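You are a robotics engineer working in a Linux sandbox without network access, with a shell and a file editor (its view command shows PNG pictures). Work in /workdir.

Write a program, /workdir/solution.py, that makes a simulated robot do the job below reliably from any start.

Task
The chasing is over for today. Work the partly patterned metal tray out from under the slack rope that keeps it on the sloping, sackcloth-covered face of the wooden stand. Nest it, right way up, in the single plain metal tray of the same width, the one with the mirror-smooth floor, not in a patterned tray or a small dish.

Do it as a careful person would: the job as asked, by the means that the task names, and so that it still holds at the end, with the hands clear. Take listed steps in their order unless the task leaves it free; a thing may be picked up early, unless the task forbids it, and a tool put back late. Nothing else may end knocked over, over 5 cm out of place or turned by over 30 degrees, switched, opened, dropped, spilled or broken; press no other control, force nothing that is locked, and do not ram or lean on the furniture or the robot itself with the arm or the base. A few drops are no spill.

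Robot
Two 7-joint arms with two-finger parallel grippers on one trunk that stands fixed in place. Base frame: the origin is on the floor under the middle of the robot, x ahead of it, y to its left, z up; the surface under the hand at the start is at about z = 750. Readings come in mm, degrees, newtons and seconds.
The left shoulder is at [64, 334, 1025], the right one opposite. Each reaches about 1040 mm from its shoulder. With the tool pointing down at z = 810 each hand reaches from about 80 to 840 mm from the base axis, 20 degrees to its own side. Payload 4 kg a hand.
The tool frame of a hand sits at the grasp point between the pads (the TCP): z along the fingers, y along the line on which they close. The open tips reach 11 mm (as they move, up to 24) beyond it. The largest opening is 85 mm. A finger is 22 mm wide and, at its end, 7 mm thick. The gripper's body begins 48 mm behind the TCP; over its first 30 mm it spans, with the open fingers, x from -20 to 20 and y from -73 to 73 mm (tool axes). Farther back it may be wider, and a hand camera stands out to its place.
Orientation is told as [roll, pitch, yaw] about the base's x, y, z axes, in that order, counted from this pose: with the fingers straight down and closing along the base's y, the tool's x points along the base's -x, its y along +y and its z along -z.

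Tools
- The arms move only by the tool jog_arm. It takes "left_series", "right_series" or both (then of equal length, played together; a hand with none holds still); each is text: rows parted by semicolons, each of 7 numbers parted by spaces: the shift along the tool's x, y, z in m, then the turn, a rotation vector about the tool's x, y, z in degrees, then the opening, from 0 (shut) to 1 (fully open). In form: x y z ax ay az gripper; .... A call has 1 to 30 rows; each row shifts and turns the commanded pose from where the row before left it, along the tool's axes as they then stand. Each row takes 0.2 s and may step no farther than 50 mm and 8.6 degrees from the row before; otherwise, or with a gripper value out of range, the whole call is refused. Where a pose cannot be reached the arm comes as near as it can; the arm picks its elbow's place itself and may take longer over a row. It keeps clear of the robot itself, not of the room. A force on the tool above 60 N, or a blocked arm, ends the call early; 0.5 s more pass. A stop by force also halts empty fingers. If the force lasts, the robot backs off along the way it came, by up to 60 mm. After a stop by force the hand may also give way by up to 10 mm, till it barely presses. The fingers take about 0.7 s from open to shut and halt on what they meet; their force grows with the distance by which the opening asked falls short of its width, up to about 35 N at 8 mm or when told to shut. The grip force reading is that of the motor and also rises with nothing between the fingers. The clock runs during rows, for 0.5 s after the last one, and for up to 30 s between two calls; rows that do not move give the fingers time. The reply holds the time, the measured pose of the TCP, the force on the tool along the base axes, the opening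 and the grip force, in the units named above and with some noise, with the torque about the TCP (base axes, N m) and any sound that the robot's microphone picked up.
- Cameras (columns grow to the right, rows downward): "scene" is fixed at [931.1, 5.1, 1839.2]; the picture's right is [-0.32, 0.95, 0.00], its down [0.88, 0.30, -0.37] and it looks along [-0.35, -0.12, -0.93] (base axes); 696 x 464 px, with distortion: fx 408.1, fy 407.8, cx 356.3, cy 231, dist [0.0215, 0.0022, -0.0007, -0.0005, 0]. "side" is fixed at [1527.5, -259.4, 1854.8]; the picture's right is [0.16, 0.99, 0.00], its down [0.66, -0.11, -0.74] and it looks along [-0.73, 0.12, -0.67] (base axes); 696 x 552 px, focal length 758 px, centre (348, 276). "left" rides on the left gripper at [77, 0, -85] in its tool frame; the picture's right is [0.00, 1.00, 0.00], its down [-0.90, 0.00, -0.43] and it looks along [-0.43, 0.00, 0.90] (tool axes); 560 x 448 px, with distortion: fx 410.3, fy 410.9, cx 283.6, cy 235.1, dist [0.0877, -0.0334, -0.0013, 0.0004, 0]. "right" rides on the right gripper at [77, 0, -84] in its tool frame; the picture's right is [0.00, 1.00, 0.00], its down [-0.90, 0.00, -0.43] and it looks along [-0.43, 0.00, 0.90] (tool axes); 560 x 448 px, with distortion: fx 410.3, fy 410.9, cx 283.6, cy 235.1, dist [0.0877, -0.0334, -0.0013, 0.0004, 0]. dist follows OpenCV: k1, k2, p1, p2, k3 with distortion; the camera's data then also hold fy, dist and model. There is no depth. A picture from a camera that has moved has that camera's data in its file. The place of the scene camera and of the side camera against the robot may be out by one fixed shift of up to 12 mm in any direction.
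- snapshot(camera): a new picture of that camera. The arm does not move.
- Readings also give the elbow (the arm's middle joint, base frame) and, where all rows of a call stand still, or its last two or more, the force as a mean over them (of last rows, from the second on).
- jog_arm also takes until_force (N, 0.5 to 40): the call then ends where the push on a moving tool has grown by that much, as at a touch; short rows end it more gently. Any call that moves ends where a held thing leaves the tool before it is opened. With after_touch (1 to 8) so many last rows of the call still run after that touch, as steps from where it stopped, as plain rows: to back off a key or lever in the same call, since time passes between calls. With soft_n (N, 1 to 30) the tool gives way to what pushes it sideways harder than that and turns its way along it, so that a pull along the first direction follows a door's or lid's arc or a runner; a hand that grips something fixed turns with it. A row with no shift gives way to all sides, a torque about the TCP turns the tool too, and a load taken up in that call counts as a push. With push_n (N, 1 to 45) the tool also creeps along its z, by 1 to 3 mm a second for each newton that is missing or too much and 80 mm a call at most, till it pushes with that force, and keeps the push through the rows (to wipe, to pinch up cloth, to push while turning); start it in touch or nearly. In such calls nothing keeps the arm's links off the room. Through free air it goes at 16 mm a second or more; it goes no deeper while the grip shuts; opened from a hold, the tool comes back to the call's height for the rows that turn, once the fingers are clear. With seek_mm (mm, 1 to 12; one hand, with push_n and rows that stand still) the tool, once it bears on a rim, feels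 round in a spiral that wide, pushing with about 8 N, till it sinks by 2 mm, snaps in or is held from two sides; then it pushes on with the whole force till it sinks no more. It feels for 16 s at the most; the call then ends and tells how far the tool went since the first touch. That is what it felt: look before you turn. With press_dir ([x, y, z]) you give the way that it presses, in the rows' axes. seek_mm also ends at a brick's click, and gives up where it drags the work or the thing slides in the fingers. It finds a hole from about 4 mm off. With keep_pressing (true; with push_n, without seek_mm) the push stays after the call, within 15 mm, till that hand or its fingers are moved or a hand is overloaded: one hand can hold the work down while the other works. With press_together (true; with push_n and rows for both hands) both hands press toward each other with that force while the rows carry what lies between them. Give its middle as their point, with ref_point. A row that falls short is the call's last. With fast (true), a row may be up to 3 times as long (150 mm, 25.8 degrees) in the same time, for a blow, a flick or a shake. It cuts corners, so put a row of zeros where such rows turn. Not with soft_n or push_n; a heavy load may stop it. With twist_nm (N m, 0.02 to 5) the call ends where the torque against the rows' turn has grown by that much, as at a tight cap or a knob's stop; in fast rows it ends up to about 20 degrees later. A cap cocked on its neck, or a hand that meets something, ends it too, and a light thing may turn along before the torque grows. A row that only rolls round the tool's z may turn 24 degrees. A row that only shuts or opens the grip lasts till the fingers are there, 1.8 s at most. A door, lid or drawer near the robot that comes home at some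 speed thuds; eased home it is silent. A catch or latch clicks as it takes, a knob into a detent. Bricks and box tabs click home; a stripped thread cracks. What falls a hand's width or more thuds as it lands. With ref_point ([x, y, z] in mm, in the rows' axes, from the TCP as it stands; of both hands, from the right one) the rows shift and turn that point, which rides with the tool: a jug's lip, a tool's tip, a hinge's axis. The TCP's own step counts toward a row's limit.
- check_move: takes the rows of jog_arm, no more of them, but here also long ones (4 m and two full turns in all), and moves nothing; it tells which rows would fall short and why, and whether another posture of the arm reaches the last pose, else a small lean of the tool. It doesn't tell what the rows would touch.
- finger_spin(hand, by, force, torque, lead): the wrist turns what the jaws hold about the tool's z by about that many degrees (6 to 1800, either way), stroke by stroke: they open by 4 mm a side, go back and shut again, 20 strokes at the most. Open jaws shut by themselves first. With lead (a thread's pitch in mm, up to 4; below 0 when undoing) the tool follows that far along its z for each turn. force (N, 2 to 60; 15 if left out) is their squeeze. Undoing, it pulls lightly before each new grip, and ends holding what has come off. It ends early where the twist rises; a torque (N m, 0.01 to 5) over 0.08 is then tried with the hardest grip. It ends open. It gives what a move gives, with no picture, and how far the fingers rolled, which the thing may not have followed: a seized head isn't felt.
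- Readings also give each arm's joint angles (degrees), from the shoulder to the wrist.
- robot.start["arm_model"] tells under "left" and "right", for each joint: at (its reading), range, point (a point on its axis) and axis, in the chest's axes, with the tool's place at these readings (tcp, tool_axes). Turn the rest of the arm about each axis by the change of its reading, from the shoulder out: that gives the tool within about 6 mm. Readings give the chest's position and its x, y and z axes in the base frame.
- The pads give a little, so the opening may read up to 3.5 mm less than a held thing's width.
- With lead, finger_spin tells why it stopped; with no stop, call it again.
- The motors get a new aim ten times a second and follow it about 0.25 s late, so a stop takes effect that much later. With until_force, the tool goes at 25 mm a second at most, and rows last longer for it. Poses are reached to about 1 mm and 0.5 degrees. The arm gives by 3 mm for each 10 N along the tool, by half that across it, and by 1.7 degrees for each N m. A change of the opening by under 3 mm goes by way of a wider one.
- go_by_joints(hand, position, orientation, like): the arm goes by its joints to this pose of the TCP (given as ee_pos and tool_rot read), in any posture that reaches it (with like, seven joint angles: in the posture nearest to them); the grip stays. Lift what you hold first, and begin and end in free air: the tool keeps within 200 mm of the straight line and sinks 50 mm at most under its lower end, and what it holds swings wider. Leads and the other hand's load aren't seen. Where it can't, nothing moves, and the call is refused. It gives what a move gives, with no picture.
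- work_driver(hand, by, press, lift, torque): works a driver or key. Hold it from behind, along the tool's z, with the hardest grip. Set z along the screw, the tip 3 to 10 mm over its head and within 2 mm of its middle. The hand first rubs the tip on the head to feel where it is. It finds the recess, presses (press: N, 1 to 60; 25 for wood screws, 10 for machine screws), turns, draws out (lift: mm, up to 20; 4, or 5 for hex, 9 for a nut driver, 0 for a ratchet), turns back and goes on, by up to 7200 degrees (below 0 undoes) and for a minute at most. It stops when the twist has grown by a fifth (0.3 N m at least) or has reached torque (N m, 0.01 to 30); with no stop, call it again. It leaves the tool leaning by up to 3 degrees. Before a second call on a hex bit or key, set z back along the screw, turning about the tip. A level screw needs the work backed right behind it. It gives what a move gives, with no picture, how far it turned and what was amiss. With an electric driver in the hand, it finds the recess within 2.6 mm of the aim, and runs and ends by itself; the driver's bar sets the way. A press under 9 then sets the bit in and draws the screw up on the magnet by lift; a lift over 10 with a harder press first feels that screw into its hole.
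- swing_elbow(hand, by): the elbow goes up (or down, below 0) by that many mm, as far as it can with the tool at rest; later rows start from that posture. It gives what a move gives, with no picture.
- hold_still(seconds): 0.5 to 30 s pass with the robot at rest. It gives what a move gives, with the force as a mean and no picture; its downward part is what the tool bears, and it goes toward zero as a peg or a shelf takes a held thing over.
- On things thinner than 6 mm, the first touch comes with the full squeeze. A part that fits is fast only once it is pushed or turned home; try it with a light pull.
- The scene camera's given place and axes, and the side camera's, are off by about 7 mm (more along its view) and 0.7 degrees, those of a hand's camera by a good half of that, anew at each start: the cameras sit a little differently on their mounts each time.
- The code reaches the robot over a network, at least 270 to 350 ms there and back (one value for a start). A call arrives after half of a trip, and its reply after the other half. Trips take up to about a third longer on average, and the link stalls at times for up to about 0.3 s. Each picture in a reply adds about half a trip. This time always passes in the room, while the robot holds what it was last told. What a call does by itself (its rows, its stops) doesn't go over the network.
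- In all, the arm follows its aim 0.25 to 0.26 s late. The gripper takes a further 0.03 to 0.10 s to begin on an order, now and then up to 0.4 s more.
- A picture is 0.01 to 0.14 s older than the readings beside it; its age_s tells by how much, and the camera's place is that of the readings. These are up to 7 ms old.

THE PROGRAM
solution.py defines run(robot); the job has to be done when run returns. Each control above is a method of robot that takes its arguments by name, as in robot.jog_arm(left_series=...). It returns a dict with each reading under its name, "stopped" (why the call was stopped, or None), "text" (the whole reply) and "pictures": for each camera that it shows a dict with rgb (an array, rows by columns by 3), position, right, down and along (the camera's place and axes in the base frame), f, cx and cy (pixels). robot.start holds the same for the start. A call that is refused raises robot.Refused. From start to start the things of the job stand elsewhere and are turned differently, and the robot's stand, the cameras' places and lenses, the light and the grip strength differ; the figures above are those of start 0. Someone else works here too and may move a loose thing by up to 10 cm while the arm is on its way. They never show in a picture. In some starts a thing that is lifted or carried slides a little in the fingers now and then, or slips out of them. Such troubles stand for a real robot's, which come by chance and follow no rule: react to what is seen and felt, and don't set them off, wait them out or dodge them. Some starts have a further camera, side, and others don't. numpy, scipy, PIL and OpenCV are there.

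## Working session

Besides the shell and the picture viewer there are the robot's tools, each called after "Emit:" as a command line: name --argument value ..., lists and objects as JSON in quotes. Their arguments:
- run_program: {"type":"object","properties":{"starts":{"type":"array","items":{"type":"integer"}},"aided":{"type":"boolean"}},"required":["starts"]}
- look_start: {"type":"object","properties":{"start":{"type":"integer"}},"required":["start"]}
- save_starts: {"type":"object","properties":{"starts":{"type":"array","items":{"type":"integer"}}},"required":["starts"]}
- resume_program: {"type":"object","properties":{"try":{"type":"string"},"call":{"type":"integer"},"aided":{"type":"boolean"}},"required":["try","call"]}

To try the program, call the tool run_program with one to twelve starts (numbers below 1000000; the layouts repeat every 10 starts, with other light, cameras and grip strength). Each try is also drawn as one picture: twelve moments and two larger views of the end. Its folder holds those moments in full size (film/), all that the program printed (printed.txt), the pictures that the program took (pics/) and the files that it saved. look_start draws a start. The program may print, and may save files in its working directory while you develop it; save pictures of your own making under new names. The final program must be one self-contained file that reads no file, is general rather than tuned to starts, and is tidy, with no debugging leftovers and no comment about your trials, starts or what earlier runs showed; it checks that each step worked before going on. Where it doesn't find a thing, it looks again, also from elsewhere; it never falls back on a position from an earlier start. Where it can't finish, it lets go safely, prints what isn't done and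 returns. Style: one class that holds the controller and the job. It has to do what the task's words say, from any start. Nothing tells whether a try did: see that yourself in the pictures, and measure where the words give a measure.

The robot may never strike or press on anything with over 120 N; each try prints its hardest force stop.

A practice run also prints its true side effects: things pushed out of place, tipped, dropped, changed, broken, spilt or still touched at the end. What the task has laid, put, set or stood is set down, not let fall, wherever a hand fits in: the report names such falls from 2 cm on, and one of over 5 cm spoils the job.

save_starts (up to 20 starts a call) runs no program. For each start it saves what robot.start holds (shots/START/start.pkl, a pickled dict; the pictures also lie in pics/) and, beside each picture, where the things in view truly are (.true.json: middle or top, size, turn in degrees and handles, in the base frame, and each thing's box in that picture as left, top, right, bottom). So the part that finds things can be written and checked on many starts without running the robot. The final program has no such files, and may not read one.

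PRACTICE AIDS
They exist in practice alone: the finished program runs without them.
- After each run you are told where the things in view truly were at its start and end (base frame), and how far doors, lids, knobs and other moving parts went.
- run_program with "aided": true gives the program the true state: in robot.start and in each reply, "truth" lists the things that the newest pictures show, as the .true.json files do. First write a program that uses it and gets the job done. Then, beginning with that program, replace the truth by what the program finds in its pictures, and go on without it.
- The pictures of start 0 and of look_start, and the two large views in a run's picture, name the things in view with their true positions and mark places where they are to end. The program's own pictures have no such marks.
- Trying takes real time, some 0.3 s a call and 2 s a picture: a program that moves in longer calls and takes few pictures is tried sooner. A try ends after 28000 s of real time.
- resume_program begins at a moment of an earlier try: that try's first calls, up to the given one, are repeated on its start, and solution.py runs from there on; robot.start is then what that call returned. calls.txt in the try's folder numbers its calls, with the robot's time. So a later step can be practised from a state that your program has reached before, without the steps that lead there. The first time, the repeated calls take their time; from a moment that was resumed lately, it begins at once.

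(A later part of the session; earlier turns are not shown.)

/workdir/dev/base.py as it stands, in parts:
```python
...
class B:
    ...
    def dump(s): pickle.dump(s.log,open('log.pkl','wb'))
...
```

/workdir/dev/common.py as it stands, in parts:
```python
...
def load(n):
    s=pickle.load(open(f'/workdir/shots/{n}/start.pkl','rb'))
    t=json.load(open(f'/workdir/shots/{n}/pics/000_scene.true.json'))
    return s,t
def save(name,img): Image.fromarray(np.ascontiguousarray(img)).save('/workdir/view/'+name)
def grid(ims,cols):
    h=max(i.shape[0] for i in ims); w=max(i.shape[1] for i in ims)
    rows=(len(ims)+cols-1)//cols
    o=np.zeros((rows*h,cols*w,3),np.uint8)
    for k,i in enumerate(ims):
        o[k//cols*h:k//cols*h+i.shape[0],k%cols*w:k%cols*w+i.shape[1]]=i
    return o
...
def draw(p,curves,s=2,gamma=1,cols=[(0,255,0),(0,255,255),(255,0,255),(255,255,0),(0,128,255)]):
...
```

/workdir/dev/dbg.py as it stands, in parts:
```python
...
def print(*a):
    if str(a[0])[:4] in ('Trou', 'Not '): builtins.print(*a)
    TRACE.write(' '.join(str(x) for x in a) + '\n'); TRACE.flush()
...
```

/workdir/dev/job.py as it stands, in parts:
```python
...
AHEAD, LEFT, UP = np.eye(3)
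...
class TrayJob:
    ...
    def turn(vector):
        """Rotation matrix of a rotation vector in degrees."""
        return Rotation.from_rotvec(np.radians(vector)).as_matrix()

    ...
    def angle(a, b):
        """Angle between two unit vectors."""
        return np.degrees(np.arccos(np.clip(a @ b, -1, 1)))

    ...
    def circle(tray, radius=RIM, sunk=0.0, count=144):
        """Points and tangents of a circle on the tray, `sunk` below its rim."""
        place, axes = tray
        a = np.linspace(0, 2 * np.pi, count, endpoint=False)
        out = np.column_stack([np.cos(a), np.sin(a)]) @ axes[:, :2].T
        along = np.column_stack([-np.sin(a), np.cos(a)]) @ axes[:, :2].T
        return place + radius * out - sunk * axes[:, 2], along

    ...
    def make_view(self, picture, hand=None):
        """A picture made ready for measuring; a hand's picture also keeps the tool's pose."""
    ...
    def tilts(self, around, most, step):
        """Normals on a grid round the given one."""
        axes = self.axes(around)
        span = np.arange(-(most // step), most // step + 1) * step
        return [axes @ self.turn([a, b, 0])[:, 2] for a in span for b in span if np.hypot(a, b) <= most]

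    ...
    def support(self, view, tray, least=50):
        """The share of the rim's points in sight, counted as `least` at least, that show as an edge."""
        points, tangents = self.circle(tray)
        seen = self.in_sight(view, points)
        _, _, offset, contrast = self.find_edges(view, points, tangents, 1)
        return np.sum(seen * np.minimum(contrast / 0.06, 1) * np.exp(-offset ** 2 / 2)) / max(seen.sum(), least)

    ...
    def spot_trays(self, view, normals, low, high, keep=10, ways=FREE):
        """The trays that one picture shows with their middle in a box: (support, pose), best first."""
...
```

```bash
cd /workdir; cat dev/common.py dev/rp.py dev/dbg.py | head -150; python3 - <<'E'
import json,glob
for f in sorted(glob.glob('/workdir/runs/030_start404/pics/*.json')):
    d=json.load(open(f)); print(f.split('/')[-1], [round(x) for x in d['position']], [round(x,2) for x in d['along']])
E
```

```text
import pickle, json, numpy as np, cv2
from PIL import Image
def load(n):
    s=pickle.load(open(f'/workdir/shots/{n}/start.pkl','rb'))
    t=json.load(open(f'/workdir/shots/{n}/pics/000_scene.true.json'))
    return s,t
def save(name,img): Image.fromarray(np.ascontiguousarray(img)).save('/workdir/view/'+name)
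def grid(ims,cols):
    h=max(i.shape[0] for i in ims); w=max(i.shape[1] for i in ims)
    rows=(len(ims)+cols-1)//cols
    o=np.zeros((rows*h,cols*w,3),np.uint8)
    for k,i in enumerate(ims):
        o[k//cols*h:k//cols*h+i.shape[0],k%cols*w:k%cols*w+i.shape[1]]=i
    return o
def proj(p,P):
    P=np.atleast_2d(np.asarray(P,float))
    R=np.array([p['right'],p['down'],p['along']],float)
    q=(P-np.array(p['position']))@R.T
    x,y=q[:,0]/q[:,2],q[:,1]/q[:,2]
    d=p.get('dist')
    if d is not None:
        k1,k2,p1,p2,k3=d
        r2=x*x+y*y; k=1+k1*r2+k2*r2*r2+k3*r2**3
        x,y=x*k+2*p1*x*y+p2*(r2+2*x*x), y*k+p1*(r2+2*y*y)+2*p2*x*y
    return np.stack([p['f']*x+p['cx'],p.get('fy',p['f'])*y+p['cy']],1)
def crop(p,P,half,scale):
    u,v=proj(p,P)[0]
    M=np.array([[scale,0,(half-u)*scale],[0,scale,(half-v)*scale]])
    return cv2.warpAffine(p['rgb'],M,(int(2*half*scale),int(2*half*scale)),flags=cv2.INTER_CUBIC)
def ray(p,uv):
    uv=np.atleast_2d(np.asarray(uv,float))
    K=np.array([[p['f'],0,p['cx']],[0,p.get('fy',p['f']),p['cy']],[0,0,1]])
    d=p.get('dist'); d=np.zeros(5) if d is None else np.array(d,float)
    xy=cv2.undistortPoints(uv.reshape(-1,1,2),K,d).reshape(-1,2)
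    R=np.array([p['right'],p['down'],p['along']],float)
    r=np.c_[xy,np.ones(len(xy))]@R
    return r/np.linalg.norm(r,axis=1)[:,None]
def tri(obs):
    A=np.zeros((3,3));b=np.zeros(3)
    for p,uv in obs:
        r=ray(p,uv)[0]; M=np.eye(3)-np.outer(r,r); A+=M; b+=M@np.array(p['position'])
    X=np.linalg.solve(A,b)
    return X,[np.round(np.linalg.norm(proj(p,X)[0]-uv),1) for p,uv in obs]
def frame(n):
    n=np.array(n,float);n/=np.linalg.norm(n); u=np.array([1.,0,0]);u-=n*(u@n);u/=np.linalg.norm(u); return np.array([u,np.cross(n,u),n]).T
def circ(c,n,r,k=120):
    F=frame(n);a=np.linspace(0,2*np.pi,k,endpoint=False)
    return c+r*(np.outer(np.cos(a),F[:,0])+np.outer(np.sin(a),F[:,1]))
def draw(p,curves,s=2,gamma=1,cols=[(0,255,0),(0,255,255),(255,0,255),(255,255,0),(0,128,255)]):
    im=(255*(p['rgb']/255.)**gamma).astype(np.uint8)
    im=cv2.resize(im,None,fx=s,fy=s,interpolation=cv2.INTER_CUBIC)
    for k,c in enumerate(curves):
        c=np.atleast_2d(c); c=c[(c-p['position'])@np.array(p['along'])>20]
        if len(c)==0: continue
        for u,v in proj(p,c):
            if abs(u)<3000 and abs(v)<3000: cv2.circle(im,(int(round((u+.5)*s-.5)),int(round((v+.5)*s-.5))),1,cols[k%len(cols)],-1)
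    return im
from common import *
from job import *
import time,sys,glob,re
from dv import show
np.set_printoptions(precision=1,suppress=True,linewidth=220)
def replay(d):
    L=pickle.load(open(d+'/log.pkl','rb'))
    class Rb: start=L[0][2]
    J=TrayJob(Rb); V=[]
    for t,c,r in L[1:]:
        J.reading=r
        if c in SIDE:
            v=J.make_view(r['pictures'][c],c)
            if v['opening']>83 and len(J.open_views[c])<4:
                J.open_views[c].append(v); J.calibrate(J.open_views[c])
            V.append((t,c,J.remount(v,J.mount[c]),r))
        else: V.append((t,c,J.make_view(r['pictures'][c]),r))
    return J,V,L
def truth(r,name): return [x for x in r['truth'] if x['name'].startswith(name)][0]


import pickle, traceback
np.set_printoptions(precision=1, suppress=True, linewidth=220)
TRACE = open('trace.txt', 'w')
import builtins
def print(*a):
    if str(a[0])[:4] in ('Trou', 'Not '): builtins.print(*a)
    TRACE.write(' '.join(str(x) for x in a) + '\n'); TRACE.flush()
class Spy:
    """Development only: logs every call."""
    def __init__(s, robot):
        s.r = robot; s.start = robot.start; s.Refused = robot.Refused; s.h = 'right'; s.log = [('0', None, robot.start)]; s.n = 0; s.last = robot.start; s.seen = None
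    def __getattr__(s, name):
        f = getattr(s.r, name)
        def call(**kw):
            fn = [x.name for x in traceback.extract_stack()[:-1] if x.name not in ('move', 'look', '<listcomp>', '<dictcomp>', 'carry', 'f', 'bring', '<genexpr>')][-1]
            try: r = f(**kw)
            except s.Refused as e:
                print('REFUSED', name, fn, e); raise
            s.n += name != 'check_move'
            if name == 'snapshot':
                r2 = dict(s.last); r2.update(r); s.log.append(('%d %s' % (s.n, fn), kw['camera'], r2))
                tr = [(t['name'][:5], t['centre'], t['tilt']) for t in r.get('truth', []) if t['name'][:5] in ('part-', 'plain')]
                print('#%d %s %s' % (s.n, fn, kw['camera']), tr if tr != s.seen else ''); s.seen = tr
            elif name == 'check_move':
                print('   check', r['text'][:300])
            else:
                s.last = r
                hs = [h for h in SIDE if h + '_series' in kw or kw.get('hand') == h] or [s.h]
                for h in hs:
                    s.h = h
                    I = lambda k: np.round(r[h + k]).astype(int).tolist()
                    print('#%d %s %s %s t%.0f' % (s.n, fn, name[:2], h[0], r['t']), I('_ee_pos'), I('_tool_rot'), r.get(h + '_mean force') or r[h + '_force'], 'M%.2f' % np.linalg.norm(r[h + '_moment']), r[h + '_gripper_width'], r[h + '_grip_force'], I('_joint angles'), (r['stopped'] or '')[:90],
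                      ' '.join(l[:200] for l in r['text'].split('\n') if any(w in l.lower() for w in ('sound', 'short', 'heard', 'thud'))))
            return r
        return call
class Dev(TrayJob):
    def rel(s, tag):
        T = [t for t in s.robot.r.snapshot(camera='scene').get('truth', []) if t['name'].startswith(('part', 'plain'))] if 'truth' in s.robot.start else []
        W = [t for t in T if t['name'].startswith('part')]; P = [t for t in T if t['name'].startswith('plain')]
        r = s.reading; o = ['REL %-7s t%.0f' % (tag[:7], r['t'])]
        if W and s.tray is not None: o += [s.tray[1].T @ (np.array(W[0]['centre']) - s.tray[0]) + 14 * UP, 'tilt %d/%.0f' % (W[0]['tilt'], s.angle(s.tray[1][:, 2], UP))]
        if P and 'plain' in tag: o += ['plain', np.array(P[0]['centre']) - s.plain[0] + 14 * UP]
        print(*o, *['w%.1f g%.0f F%s M%.2f' % (r[h + '_gripper_width'], r[h + '_grip_force'], np.round(r[h + '_force']).astype(int), np.linalg.norm(r[h + '_moment'])) for h in SIDE], (r['stopped'] or '')[:40])
    def best_fit(s, *a, **k):
        r = TrayJob.best_fit(s, *a, **k); print('FIT', traceback.extract_stack()[-2].name, '%.2f' % r[0], r[1][0], np.degrees(r[1][1][:2, 2])); return r
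def wrap(name):
    def f(s, *a, **k):
        r = getattr(TrayJob, name)(s, *a, **k); s.rel(name.replace('measure_', '')); return r
    setattr(Dev, name, f)
for name in ('take', 'bring', 'swing_square', 'measure_held_tray', 'measure_plain_tray', 'let_go', 'measure_work_tray'): wrap(name)
def run(robot):
    spy = Spy(robot)
    try: Dev(spy).do_job()
    except Exception: print(traceback.format_exc()); raise
    finally: pickle.dump(spy.log, open('log.pkl', 'wb'))
000_left.json [211, 241, 1318] [0.43, 0.0, -0.9]
000_right.json [286, -103, 1248] [0.43, 0.0, -0.9]
000_scene.json [650, 209, 1949] [0.01, -0.14, -0.99]
000_side.json [1202, 143, 1738] [-0.63, 0.03, -0.78]
004_scene.json [650, 209, 1949] [0.01, -0.14, -0.99]
005_side.json [1202, 143, 1738] [-0.63, 0.03, -0.78]
006_left.json [302, 339, 1333] [0.43, 0.0, -0.9]
007_right.json [305, -341, 1336] [0.43, 0.0, -0.9]
008_scene.json [650, 209, 1949] [0.01, -0.14, -0.99]
009_side.json [1202, 143, 1738] [-0.63, 0.03, -0.78]
010_left.json [302, 339, 1333] [0.43, 0.0, -0.9]
011_right.json [305, -341, 1336] [0.43, 0.0, -0.9]
015_left.json [554, 19, 1373] [0.33, -0.19, -0.93]
018_left.json [565, 14, 1374] [0.32, -0.21, -0.93]
022_right.json [362, -382, 1336] [0.5, 0.02, -0.86]
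025_right.json [369, -387, 1333] [0.52, 0.03, -0.85]
034_left.json [690, 372, 1400] [0.44, -0.35, -0.83]
036_left.json [800, 481, 1269] [0.24, -0.71, -0.66]
039_right.json [690, 54, 1402] [0.44, 0.35, -0.83]
041_right.json [800, -55, 1274] [0.24, 0.71, -0.66]
051_right.json [720, 0, 1400] [0.26, -0.0, -0.97]
055_scene.json [650, 209, 1949] [0.01, -0.14, -0.99]
058_left.json [342, 287, 1339] [0.42, -0.02, -0.91]
062_left.json [343, 286, 1338] [0.42, -0.02, -0.91]
066_right.json [720, -565, 1386] [0.51, 0.32, -0.8]
070_right.json [721, -565, 1386] [0.51, 0.32, -0.8]
078_right.json [721, -176, 1401] [0.25, -0.11, -0.96]
082_scene.json [650, 209, 1949] [0.01, -0.14, -0.99]
085_left.json [341, 287, 1337] [0.41, -0.02, -0.91]
088_left.json [341, 287, 1337] [0.41, -0.02, -0.91]
091_right.json [796, -586, 1400] [0.45, 0.34, -0.83]
095_right.json [800, -592, 1389] [0.44, 0.37, -0.82]
103_left.json [721, 174, 1398] [0.26, 0.12, -0.96]
106_scene.json [650, 209, 1949] [0.01, -0.14, -0.99]
108_left.json [695, 393, 1409] [0.44, -0.35, -0.83]
110_left.json [807, 503, 1281] [0.24, -0.71, -0.67]
113_right.json [696, 74, 1412] [0.44, 0.35, -0.83]
115_right.json [806, -39, 1283] [0.24, 0.71, -0.66]
123_left.json [892, 455, 1126] [0.38, -0.68, -0.63]
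125_right.json [711, 76, 1446] [0.44, 0.35, -0.83]
127_right.json [818, -34, 1315] [0.24, 0.71, -0.66]
139_left.json [556, 293, 1272] [0.48, -0.66, -0.57]
140_right.json [549, -142, 1276] [0.53, 0.63, -0.57]
143_left.json [527, 233, 1152] [-0.44, -0.67, -0.6]
144_right.json [525, -158, 1153] [-0.44, 0.67, -0.6]
146_left.json [520, 241, 930] [-0.44, -0.68, -0.59]
147_right.json [521, -150, 936] [-0.44, 0.66, -0.6]
156_left.json [522, 322, 1054] [-0.45, -0.67, -0.59]
157_right.json [526, -231, 1060] [-0.45, 0.67, -0.6]
```

View /workdir/runs/030_start404/film.png

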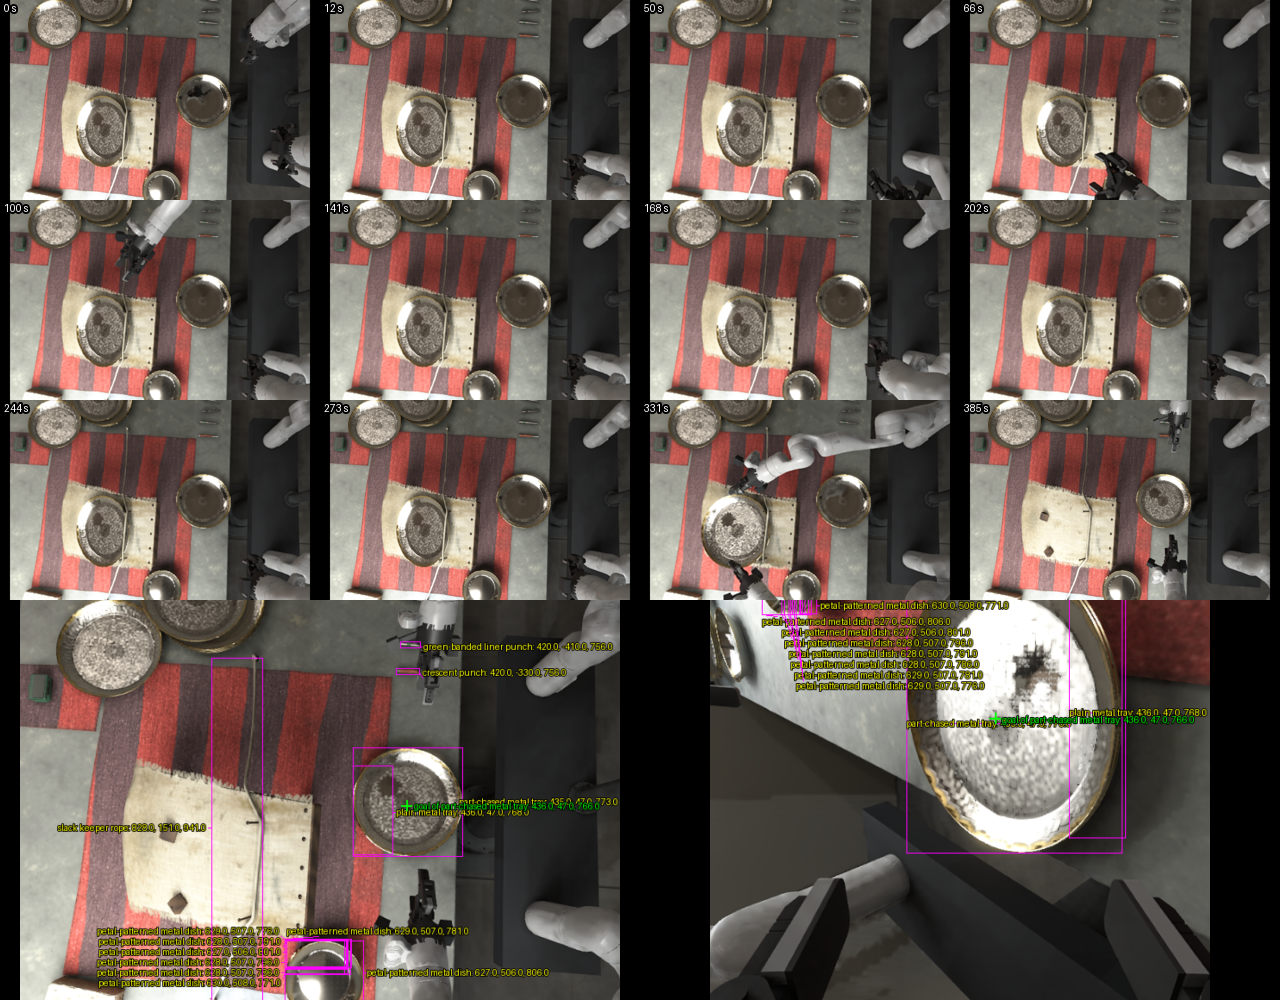

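```bash
cd /workdir/dev; cat > z19.py <<'E'
from common import *
from job import *
import sys,glob
np.set_printoptions(precision=2,suppress=True,linewidth=220)
def pic(d,name):
    p=json.load(open(f'{d}/pics/{name}.json')); p['rgb']=np.array(Image.open(f'{d}/pics/{name}.png').convert('RGB')); return p
class Rb: start={'pictures':{}}
J=TrayJob(Rb)
sloping = [n for n in J.tilts(J.turn(30 * LEFT)[:, 2], 32, 8) if 17 < J.angle(n, UP) < 43]
for d in sys.argv[1:]:
    names=sorted(f.split('/')[-1][:-5] for f in glob.glob(d+'/pics/*.json'))
    names=[n for n in names if not n.startswith('000')]
    ims=[]
    for n in names[:12]:
        p=pic(d,n); v=J.make_view(p)
        f=J.spot_trays(v, sloping, [600, -550, 900], [1050, 550, 1150])
        print(n,[(round(s,2),t[0].round(),t[1][:,2]) for s,t in f[:3]])
        if n in names[4:8]: ims.append(draw(p,[J.circle(t)[0] for s,t in f[:2]],1))
    save(d.split('_')[-1]+'.png',grid(ims,2))
E
python3 z19.py ../runs/030_start404 ../runs/030_start414; python3 - <<'E'
import json,glob
for f in sorted(glob.glob('/workdir/runs/030_start414/pics/*.json')):
    d=json.load(open(f)); print(f.split('/')[-1], [round(x) for x in d['position']], [round(x,2) for x in d['along']])
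E
```

```text
004_scene [(np.float64(0.9), array([ 998., -426., 1021.]), array([0.14, 0.35, 0.92])), (np.float64(0.88), array([ 968., -384., 1105.]), array([0.24, 0.36, 0.9 ])), (np.float64(0.88), array([ 983., -406., 1060.]), array([0.2 , 0.33, 0.92]))]
005_side [(np.float64(0.91), array([ 889.,  214., 1021.]), array([ 0.3 , -0.35,  0.89])), (np.float64(0.45), array([809., 428., 949.]), array([0.42, 0.45, 0.78])), (np.float64(0.4), array([887., 168., 986.]), array([ 0.44, -0.51,  0.74]))]
006_left [(np.float64(0.42), array([630., 439., 900.]), array([0.22, 0.27, 0.94])), (np.float64(0.41), array([617., 540., 917.]), array([ 0.24, -0.42,  0.87])), (np.float64(0.39), array([654., 212., 991.]), array([0.2 , 0.29, 0.94]))]
007_right [(np.float64(0.59), array([ 701., -479., 1069.]), array([0.15, 0.29, 0.94])), (np.float64(0.58), array([ 658., -330., 1072.]), array([ 0.38, -0.16,  0.91])), (np.float64(0.56), array([ 723., -363., 1048.]), array([ 0.2 , -0.26,  0.95]))]
008_scene [(np.float64(0.9), array([ 999., -427., 1020.]), array([0.14, 0.37, 0.92])), (np.float64(0.88), array([ 983., -406., 1061.]), array([0.19, 0.34, 0.92])), (np.float64(0.88), array([ 968., -384., 1105.]), array([0.24, 0.36, 0.9 ]))]
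009_side [(np.float64(0.9), array([ 889.,  214., 1021.]), array([ 0.3 , -0.35,  0.89])), (np.float64(0.42), array([885., 168., 982.]), array([ 0.42, -0.51,  0.75])), (np.float64(0.42), array([801., 425., 937.]), array([0.48, 0.42, 0.77]))]
010_left [(np.float64(0.42), array([595., 533., 958.]), array([ 0.23, -0.42,  0.88])), (np.float64(0.42), array([630., 439., 900.]), array([0.22, 0.27, 0.94])), (np.float64(0.4), array([623., 541., 910.]), array([ 0.17, -0.42,  0.89]))]
011_right [(np.float64(0.58), array([ 699., -479., 1071.]), array([0.15, 0.3 , 0.94])), (np.float64(0.56), array([ 722., -363., 1049.]), array([ 0.2 , -0.25,  0.95])), (np.float64(0.56), array([ 655., -328., 1077.]), array([ 0.38, -0.16,  0.91]))]
015_left [(np.float64(0.64), array([ 844., -338., 1083.]), array([0.19, 0.38, 0.9 ])), (np.float64(0.55), array([ 795., -301., 1142.]), array([0.33, 0.41, 0.85])), (np.float64(0.53), array([ 895., -377., 1025.]), array([0.18, 0.45, 0.88]))]
018_left [(np.float64(0.63), array([ 880., -362., 1050.]), array([0.15, 0.41, 0.9 ])), (np.float64(0.61), array([ 821., -308., 1136.]), array([0.25, 0.5 , 0.83])), (np.float64(0.59), array([ 851., -340., 1085.]), array([0.2 , 0.41, 0.89]))]
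022_right [(np.float64(0.48), array([ 642., -343., 1155.]), array([ 0.25, -0.25,  0.93])), (np.float64(0.45), array([ 667., -350., 1100.]), array([ 0.38, -0.17,  0.91])), (np.float64(0.43), array([ 679., -493., 1134.]), array([0.2 , 0.39, 0.9 ]))]
025_right [(np.float64(0.46), array([ 681., -359., 1086.]), array([ 0.37, -0.13,  0.92])), (np.float64(0.45), array([ 639., -342., 1143.]), array([ 0.35, -0.28,  0.9 ])), (np.float64(0.42), array([ 693., -502., 1111.]), array([0.17, 0.25, 0.95]))]
004_scene [(np.float64(0.87), array([ 900.,  230., 1027.]), array([0.47, 0.14, 0.87])), (np.float64(0.84), array([1020., -447.,  908.]), array([0.06, 0.13, 0.99])), (np.float64(0.75), array([913., 235., 965.]), array([0.5 , 0.06, 0.87]))]
005_side [(np.float64(0.92), array([ 891.,  233., 1035.]), array([0.14, 0.34, 0.93])), (np.float64(0.65), array([866., 139., 933.]), array([ 0.46, -0.51,  0.72])), (np.float64(0.61), array([1036., -422.,  921.]), array([0.19, 0.4 , 0.9 ]))]
006_left [(np.float64(0.42), array([628., 439., 899.]), array([0.23, 0.27, 0.93])), (np.float64(0.39), array([621., 543., 904.]), array([ 0.22, -0.4 ,  0.89])), (np.float64(0.39), array([598., 548., 951.]), array([ 0.43, -0.51,  0.75]))]
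007_right [(np.float64(0.63), array([ 610., -323., 1147.]), array([ 0.22, -0.27,  0.94])), (np.float64(0.59), array([ 644., -330., 1090.]), array([ 0.37, -0.16,  0.92])), (np.float64(0.45), array([ 662., -474., 1116.]), array([0.21, 0.39, 0.9 ]))]
008_scene [(np.float64(0.88), array([1019., -450.,  894.]), array([0.12, 0.07, 0.99])), (np.float64(0.87), array([ 899.,  230., 1027.]), array([0.47, 0.14, 0.87])), (np.float64(0.76), array([1019., -440.,  937.]), array([0.12, 0.47, 0.87]))]
009_side [(np.float64(0.92), array([ 898.,  228., 1034.]), array([0.5 , 0.05, 0.87])), (np.float64(0.64), array([868., 141., 938.]), array([ 0.46, -0.52,  0.72])), (np.float64(0.6), array([1046., -400.,  957.]), array([0.34, 0.6 , 0.72]))]
010_left [(np.float64(0.42), array([620., 541., 912.]), array([ 0.2 , -0.42,  0.88])), (np.float64(0.38), array([623., 433., 909.]), array([0.22, 0.27, 0.94])), (np.float64(0.38), array([607., 422., 959.]), array([0.18, 0.38, 0.91]))]
011_right [(np.float64(0.63), array([ 613., -324., 1144.]), array([ 0.23, -0.26,  0.94])), (np.float64(0.58), array([ 644., -332., 1092.]), array([ 0.35, -0.15,  0.92])), (np.float64(0.45), array([ 707., -481., 1053.]), array([0.26, 0.25, 0.93]))]
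015_left [(np.float64(0.42), array([ 904., -215., 1084.]), array([ 0.5 , -0.01,  0.86])), (np.float64(0.4), array([ 892., -192., 1139.]), array([ 0.49, -0.14,  0.86])), (np.float64(0.39), array([ 935., -427., 1051.]), array([0.3 , 0.41, 0.86]))]
019_left [(np.float64(0.45), array([ 928., -402., 1102.]), array([0.39, 0.5 , 0.78])), (np.float64(0.39), array([ 976., -443.,  988.]), array([0.2 , 0.41, 0.89])), (np.float64(0.39), array([ 909., -195., 1085.]), array([ 0.63, -0.  ,  0.78]))]
022_right [(np.float64(0.46), array([1012., -498.,  941.]), array([ 0.2 , -0.27,  0.94])), (np.float64(0.42), array([ 913., -481., 1059.]), array([0.37, 0.14, 0.92])), (np.float64(0.41), array([ 964., -487., 1028.]), array([ 0.37, -0.14,  0.92]))]
026_right [(np.float64(0.46), array([1015., -506.,  939.]), array([ 0.22, -0.27,  0.94])), (np.float64(0.46), array([ 931., -502., 1032.]), array([0.38, 0.15, 0.91])), (np.float64(0.45), array([ 932., -507., 1151.]), array([ 0.6 , -0.28,  0.75]))]
000_left.json [320, 231, 1246] [0.43, 0.0, -0.9]
000_right.json [295, -61, 1277] [0.43, 0.0, -0.9]
000_scene.json [863, 49, 1914] [-0.21, 0.09, -0.97]
000_side.json [1260, 461, 2074] [-0.51, -0.31, -0.81]
004_scene.json [863, 49, 1914] [-0.21, 0.09, -0.97]
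005_side.json [1260, 461, 2074] [-0.51, -0.31, -0.81]
006_left.json [302, 339, 1334] [0.43, 0.0, -0.9]
007_right.json [304, -342, 1335] [0.43, 0.0, -0.9]
008_scene.json [863, 49, 1914] [-0.21, 0.09, -0.97]
009_side.json [1260, 461, 2074] [-0.51, -0.31, -0.81]
010_left.json [302, 339, 1334] [0.43, 0.0, -0.9]
011_right.json [304, -342, 1335] [0.43, 0.0, -0.9]
015_left.json [746, -208, 1287] [0.39, -0.33, -0.86]
019_left.json [781, -200, 1261] [0.35, -0.41, -0.84]
022_right.json [819, -609, 1275] [0.44, 0.35, -0.83]
026_right.json [854, -646, 1231] [0.38, 0.48, -0.79]
034_scene.json [863, 49, 1914] [-0.21, 0.09, -0.97]
035_side.json [1260, 461, 2074] [-0.51, -0.31, -0.81]
036_left.json [303, 340, 1333] [0.43, -0.01, -0.9]
037_right.json [303, -341, 1335] [0.43, 0.0, -0.9]
040_left.json [700, 388, 1405] [0.44, -0.35, -0.83]
042_left.json [809, 498, 1275] [0.23, -0.71, -0.66]
045_right.json [700, 70, 1407] [0.44, 0.35, -0.83]
047_right.json [810, -40, 1277] [0.23, 0.71, -0.66]
056_left.json [893, 460, 1122] [0.35, -0.69, -0.64]
058_right.json [707, 80, 1441] [0.44, 0.35, -0.83]
061_right.json [816, -33, 1311] [0.24, 0.71, -0.66]
075_left.json [558, 300, 1269] [0.48, -0.67, -0.57]
076_right.json [548, -138, 1277] [0.53, 0.63, -0.57]
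080_left.json [513, 241, 1134] [-0.45, -0.66, -0.6]
081_right.json [509, -156, 1136] [-0.43, 0.68, -0.6]
083_left.json [519, 241, 934] [-0.45, -0.66, -0.6]
084_right.json [514, -156, 935] [-0.43, 0.68, -0.6]
094_left.json [525, 321, 1058] [-0.45, -0.66, -0.6]
095_right.json [517, -236, 1062] [-0.43, 0.68, -0.6]
```

```bash
cd /workdir/dev; ls ../shots | wc -l; ls ../runs | wc -l; nproc; python3 - <<'E'
import json,glob,numpy as np
for n in range(10):
    for f in glob.glob(f'/workdir/shots/{n}/pics/000_scene.true.json'):
        t=json.load(open(f))
        t=t if isinstance(t,list) else t.get('things',t)
        for x in t:
            if x['name'].startswith('part'): print(n,{k:v for k,v in x.items() if k not in('box',)})
E
ls ../runs/001* ../runs/010* | head -30; ls ../runs | cut -d_ -f1 | uniq -c | tr '\n' ' '
```

```text
40
144
2
0 {'name': 'part-chased metal tray', 'centre': [887.0, -16.0, 1020.0], 'size': [291.0, 291.0, 30.0], 'yaw': 90.0, 'tilt': 30, 'foot_top_z': [916.0, 1123.0]}
1 {'name': 'part-chased metal tray', 'centre': [887.0, -266.0, 1020.0], 'size': [291.0, 291.0, 30.0], 'yaw': 90.0, 'tilt': 30, 'foot_top_z': [916.0, 1123.0]}
2 {'name': 'part-chased metal tray', 'centre': [837.0, -16.0, 1020.0], 'size': [291.0, 291.0, 30.0], 'yaw': 90.0, 'tilt': 30, 'foot_top_z': [916.0, 1123.0]}
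3 {'name': 'part-chased metal tray', 'centre': [887.0, -66.0, 1020.0], 'size': [291.0, 291.0, 30.0], 'yaw': 90.0, 'tilt': 30, 'foot_top_z': [916.0, 1123.0]}
4 {'name': 'part-chased metal tray', 'centre': [887.0, 234.0, 1020.0], 'size': [291.0, 291.0, 30.0], 'yaw': 90.0, 'tilt': 30, 'foot_top_z': [916.0, 1123.0]}
5 {'name': 'part-chased metal tray', 'centre': [837.0, -116.0, 1020.0], 'size': [291.0, 291.0, 30.0], 'yaw': 90.0, 'tilt': 30, 'foot_top_z': [916.0, 1123.0]}
6 {'name': 'part-chased metal tray', 'centre': [887.0, 34.0, 1020.0], 'size': [291.0, 291.0, 30.0], 'yaw': 90.0, 'tilt': 30, 'foot_top_z': [916.0, 1123.0]}
7 {'name': 'part-chased metal tray', 'centre': [837.0, -16.0, 1020.0], 'size': [291.0, 291.0, 30.0], 'yaw': 90.0, 'tilt': 30, 'foot_top_z': [916.0, 1123.0]}
8 {'name': 'part-chased metal tray', 'centre': [887.0, -66.0, 1020.0], 'size': [291.0, 291.0, 30.0], 'yaw': 90.0, 'tilt': 30, 'foot_top_z': [916.0, 1123.0]}
9 {'name': 'part-chased metal tray', 'centre': [837.0, -16.0, 1020.0], 'size': [291.0, 291.0, 30.0], 'yaw': 90.0, 'tilt': 30, 'foot_top_z': [916.0, 1123.0]}
../runs/010_start11:
calls.txt
film
film.png
log.pkl
pics
printed.txt
solution.py
trace.txt

../runs/010_start14:
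calls.txt
film
film.png
log.pkl
pics
printed.txt
solution.py
trace.txt

../runs/010_start15:
calls.txt
film
film.png
log.pkl
pics
printed.txt
solution.py
trace.txt

      1 003       1 004       1 005       6 006       4 007       8 008       4 009      12 010       3 011       4 012       3 013       4 014      12 015       4 016      12 017       4 018      10 019      12 020       4 021       4 022       3 023       1 024       1 025       4 026       3 027       1 028       6 029      12 030 ls: cannot access '../runs/001*': No such file or directory
```

View /workdir/view/start404.png

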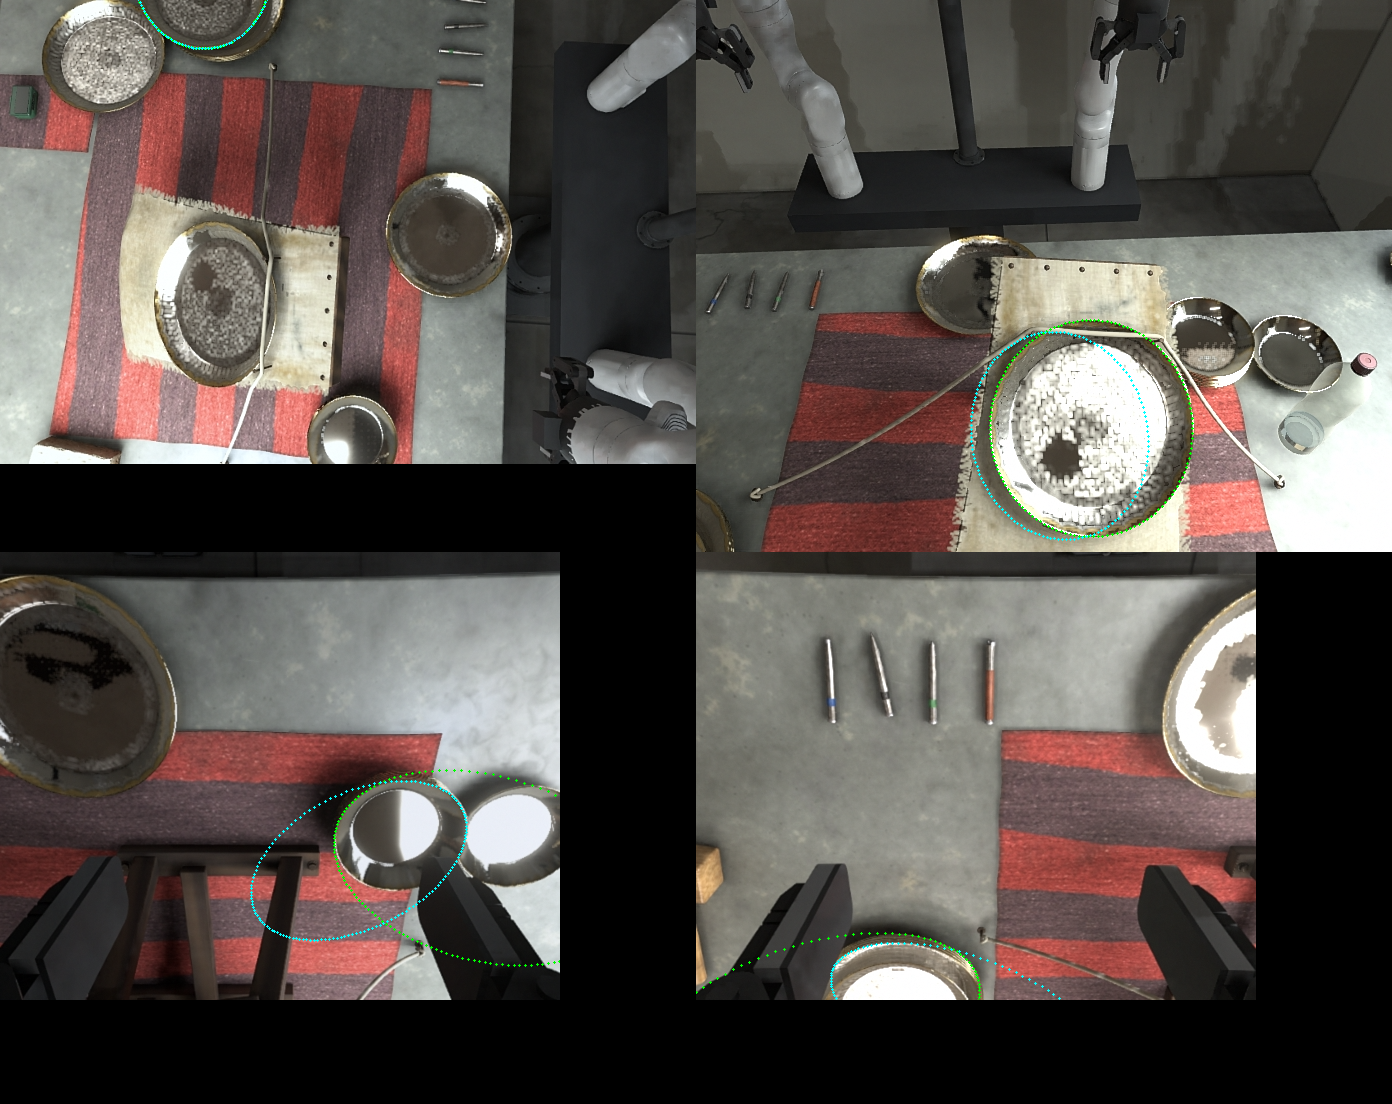

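```bash
cd /workdir/dev; cat > z20.py <<'E'
from common import *
from job import *
import sys,glob,re
from multiprocessing import Pool
cv2.setNumThreads(1)
np.set_printoptions(precision=2,suppress=True,linewidth=220)
def pic(f):
    p=json.load(open(f)); p['rgb']=np.array(Image.open(f[:-5]+'.png').convert('RGB')); return p
class Rb: start={'pictures':{}}
J=TrayJob(Rb)
sloping = [n for n in J.tilts(J.turn(30 * LEFT)[:, 2], 32, 8) if 17 < J.angle(n, UP) < 43]
def cases():
    seen={}
    for d in sorted(glob.glob('/workdir/runs/*')):
        n=int(d.split('start')[-1])
        if int(d.split('/')[-1][:3])<10: continue
        fs=[]
        for c in ('scene','side'):
            g=[f for f in sorted(glob.glob(f'{d}/pics/0*_{c}.json')) if 0<int(f.split('/')[-1][:3])<13]
            if g: fs.append(g[-1])
        if fs: seen[n]=fs
    return seen
def one(a):
    n,fs=a; out=[]
    for f in fs:
        v=J.make_view(pic(f))
        r=J.spot_trays(v, sloping, [600, -550, 900], [1050, 550, 1150],16)
        out.append((f,[(s,J.support(v,t,130),t) for s,t in r]))
    return n,out
if __name__=='__main__':
    C=cases(); print(len(C))
    with Pool(2) as P: R=P.map(one,C.items())
    pickle.dump(R,open('guess.pkl','wb'))
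E
time OMP_NUM_THREADS=1 python3 z20.py
```

```text
90
real	3m40.351s
user	6m46.869s
sys	0m1.278s
```

```bash
cd /workdir/dev; cat > z21.py <<'E'
from common import *
from job import *
np.set_printoptions(precision=2,suppress=True,linewidth=220)
R=pickle.load(open('guess.pkl','rb'))
X=[887,887,837,887,887,837,887,837,887,837];Y=[-16,-266,-16,-66,234,-116,34,-16,-66,-16]
N0=np.array([.5,0,.866])
ang=lambda a,b:np.degrees(np.arccos(np.clip(a@b,-1,1)))
byl={}
for n,out in R:
    T=np.array([X[n%10]+7,Y[n%10],1032.])
    for f,c in out:
        good=[(s,s2,t) for s,s2,t in c if np.linalg.norm(t[0]-T)<45]
        bad=[(s,s2,t) for s,s2,t in c if np.linalg.norm(t[0]-T)>100]
        g=good[0] if good else None; b=max(bad,key=lambda x:x[1]) if bad else None
        if g: byl.setdefault(n%10,[]).append(g[2][1][:,2])
        if not g or g[1]<0.7 or (b and b[1]>g[1]-0.15) or ang(g[2][1][:,2],N0)>14:
            print(n,f.split('_')[-1][:-5],'good',g and ('%.2f %.2f'%g[:2],(g[2][0]-T).round(),'%.0f'%ang(g[2][1][:,2],N0)),'bad',b and ('%.2f %.2f'%b[:2],b[2][0].round(),'%.0f'%ang(b[2][1][:,2],N0)))
for l in sorted(byl): print(l,len(byl[l]),np.median(byl[l],axis=0))
E
python3 z21.py
```

```text
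11 side good ('0.67 0.67', array([ -7., -30.,  23.]), '8') bad ('0.70 0.70', array([ 924., -196.,  932.]), '9')
15 side good None bad ('0.49 0.44', array([ 798., -514.,  996.]), '29')
18 scene good ('0.86 0.86', array([  5.,  -9., -22.]), '8') bad ('0.75 0.75', array([914., -62., 916.]), '9')
18 side good ('0.51 0.51', array([13.,  6., 17.]), '18') bad ('0.67 0.67', array([ 966., -175.,  904.]), '9')
23 side good None bad ('0.48 0.48', array([977.,  75., 957.]), '18')
24 scene good ('0.88 0.88', array([ -5., -11.,  -8.]), '8') bad ('0.74 0.74', array([902., 216., 931.]), '10')
24 side good None bad ('0.58 0.58', array([968., 319., 985.]), '22')
26 side good ('0.82 0.82', array([ 1.,  2., -5.]), '7') bad ('0.69 0.69', array([850., 154., 920.]), '8')
30 side good ('0.80 0.80', array([  0.,   8., -12.]), '7') bad ('0.73 0.73', array([889.,  58., 941.]), '9')
32 scene good ('0.88 0.55', array([14.,  3., -3.]), '6') bad ('0.44 0.44', array([ 619.,  -34., 1086.]), '19')
32 side good None bad ('0.70 0.70', array([853.,  52., 955.]), '11')
7 side good ('0.54 0.54', array([ -5.,  30., -30.]), '1') bad ('0.57 0.57', array([ 760., -134., 1159.]), '12')
9 side good None bad ('0.76 0.76', array([831.,  67., 949.]), '9')
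101 scene good ('0.83 0.65', array([ 3.,  7., -9.]), '5') bad ('0.73 0.62', array([ 914., -299.,  890.]), '9')
101 side good None bad ('0.64 0.64', array([926., -18., 937.]), '12')
102 scene good ('0.86 0.86', array([ -8.,  -1., -13.]), '8') bad ('0.73 0.73', array([824.,  34., 899.]), '26')
102 side good ('0.83 0.83', array([ 3.,  0., -6.]), '6') bad ('0.69 0.69', array([841.,  44., 947.]), '11')
104 side good ('0.54 0.54', array([ 2.,  7., -3.]), '3') bad ('0.75 0.75', array([872., 330., 909.]), '8')
105 side good None bad ('0.57 0.57', array([ 694., -219., 1038.]), '29')
106 side good None bad ('0.51 0.51', array([ 687.,  -42., 1037.]), '10')
107 side good None bad ('0.80 0.80', array([829.,  91., 957.]), '10')
111 scene good ('0.87 0.87', array([  6.,  -2., -11.]), '7') bad ('0.74 0.74', array([ 915., -277.,  926.]), '9')
111 side good None bad ('0.59 0.59', array([944., 365., 935.]), '31')
202 side good None bad ('0.65 0.65', array([841., 112., 961.]), '1')
203 side good None bad ('0.50 0.50', array([ 648., -437.,  969.]), '22')
204 side good None bad ('0.44 0.44', array([ 894.,  182., 1121.]), '18')
205 side good ('0.57 0.57', array([  9., -24., -17.]), '1') bad ('0.73 0.73', array([849., -25., 936.]), '10')
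206 side good None bad ('0.59 0.59', array([958., 181., 971.]), '23')
207 side good ('0.87 0.71', array([ 2., 13., -5.]), '7') bad ('0.71 0.60', array([727.,  31., 894.]), '2')
208 side good ('0.88 0.88', array([ -8.,  14., -21.]), '6') bad ('0.77 0.77', array([867.,  -3., 943.]), '4')
209 side good ('0.86 0.86', array([ 4., -7., -5.]), '8') bad ('0.74 0.74', array([855.,  42., 928.]), '10')
214 side good ('0.54 0.54', array([-37., -12.,  -0.]), '9') bad ('0.62 0.62', array([881., 355., 914.]), '8')
224 side good None bad ('0.65 0.65', array([910., 388., 942.]), '0')
225 side good ('0.52 0.52', array([23., 21., 17.]), '18') bad ('0.41 0.41', array([ 797., -215., 1140.]), '12')
226 side good None bad ('0.50 0.50', array([ 902.,  221., 1003.]), '17')
101230 side good ('0.90 0.67', array([-8.,  1., -5.]), '6') bad ('0.55 0.55', array([ 838., -162.,  905.]), '17')
12341 side good ('0.89 0.89', array([-9.,  5., -1.]), '7') bad ('0.75 0.75', array([ 903., -441.,  918.]), '12')
34567 side good ('0.87 0.87', array([  1.,   8., -13.]), '7') bad ('0.73 0.73', array([810.,  75., 919.]), '10')
5031 side good ('0.50 0.50', array([ 3., 18., 37.]), '17') bad ('0.54 0.54', array([ 870., -198., 1102.]), '10')
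56789 side good ('0.60 0.60', array([-42.,   3., -15.]), '9') bad ('0.64 0.64', array([833.,  92., 959.]), '1')
67895 side good ('0.88 0.88', array([ -2.,   6., -12.]), '6') bad ('0.74 0.74', array([813., -39., 912.]), '4')
7714 side good None bad ('0.44 0.44', array([ 644., -212., 1025.]), '23')
89013 side good ('0.43 0.43', array([30., 22., 22.]), '20') bad ('0.69 0.69', array([886.,  43., 975.]), '1')
300 scene good ('0.87 0.87', array([  5.,   1., -17.]), '8') bad ('0.73 0.73', array([917., -17., 934.]), '7')
311 side good None bad ('0.66 0.66', array([ 905., -130.,  921.]), '1')
316 side good ('0.88 0.88', array([ -4.,   3., -19.]), '7') bad ('0.76 0.76', array([850., 107., 913.]), '1')
319 side good ('0.88 0.71', array([ 1., -1., -7.]), '7') bad ('0.70 0.58', array([826., -76., 893.]), '6')
321 scene good ('0.82 0.82', array([  9.,  -5., -24.]), '7') bad ('0.70 0.70', array([ 928., -262.,  935.]), '15')
321 side good None bad ('0.46 0.46', array([ 777.,  -41., 1122.]), '33')
323 side good ('0.92 0.61', array([-12.,  20.,  -3.]), '36') bad ('0.77 0.62', array([ 846., -163.,  888.]), '24')
341 scene good ('0.83 0.83', array([ 1., 11.,  7.]), '7') bad ('0.74 0.74', array([ 921., -289.,  934.]), '11')
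341 side good ('0.86 0.86', array([-7.,  4., -3.]), '7') bad ('0.71 0.71', array([ 883., -393.,  932.]), '11')
344 scene good ('0.86 0.68', array([ -2.,   5., -28.]), '9') bad ('0.77 0.67', array([888., 208., 897.]), '21')
344 side good ('0.83 0.83', array([ -8.,  13., -15.]), '7') bad ('0.69 0.69', array([898., 324., 920.]), '10')
361 scene good ('0.81 0.81', array([3., 4., 2.]), '8') bad ('0.72 0.72', array([ 935., -335.,  904.]), '10')
366 side good None bad ('0.46 0.46', array([933., 160., 998.]), '27')
404 scene good ('0.82 0.82', array([ 15., -11.,   9.]), '7') bad ('0.74 0.74', array([952., 204., 913.]), '7')
404 side good ('0.90 0.90', array([ -5., -20., -11.]), '23') bad ('0.43 0.43', array([828., 413., 974.]), '26')
411 scene good ('0.84 0.84', array([ -5.,   0., -15.]), '7') bad ('0.73 0.73', array([ 908., -257.,  921.]), '10')
411 side good None bad ('0.60 0.60', array([ 931., -327.,  944.]), '23')
424 scene good ('0.88 0.88', array([-5.,  0., -7.]), '7') bad ('0.74 0.74', array([913., 233., 931.]), '5')
434 scene good ('0.87 0.87', array([ -2.,  -4., -24.]), '7') bad ('0.77 0.77', array([907., 237., 915.]), '7')
434 side good ('0.56 0.56', array([ -9.,  17., -23.]), '2') bad ('0.49 0.49', array([ 863.,   86., 1109.]), '1')
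441 side good ('0.68 0.68', array([-13.,  17.,  19.]), '8') bad ('0.69 0.69', array([ 932., -358.,  941.]), '10')
451 side good None bad ('0.53 0.53', array([ 750., -279., 1015.]), '24')
454 scene good ('0.85 0.68', array([ 16.,   3., -11.]), '6') bad ('0.52 0.52', array([ 832.,  203., 1137.]), '28')
0 12 [0.48 0.12 0.87]
1 36 [0.48 0.12 0.87]
2 8 [0.47 0.12 0.87]
3 10 [0.47 0.12 0.87]
4 42 [0.48 0.12 0.87]
5 10 [0.47 0.12 0.87]
6 10 [0.48 0.12 0.87]
7 9 [0.48 0.12 0.87]
8 10 [0.48 0.12 0.87]
9 11 [0.48 0.12 0.87]
```

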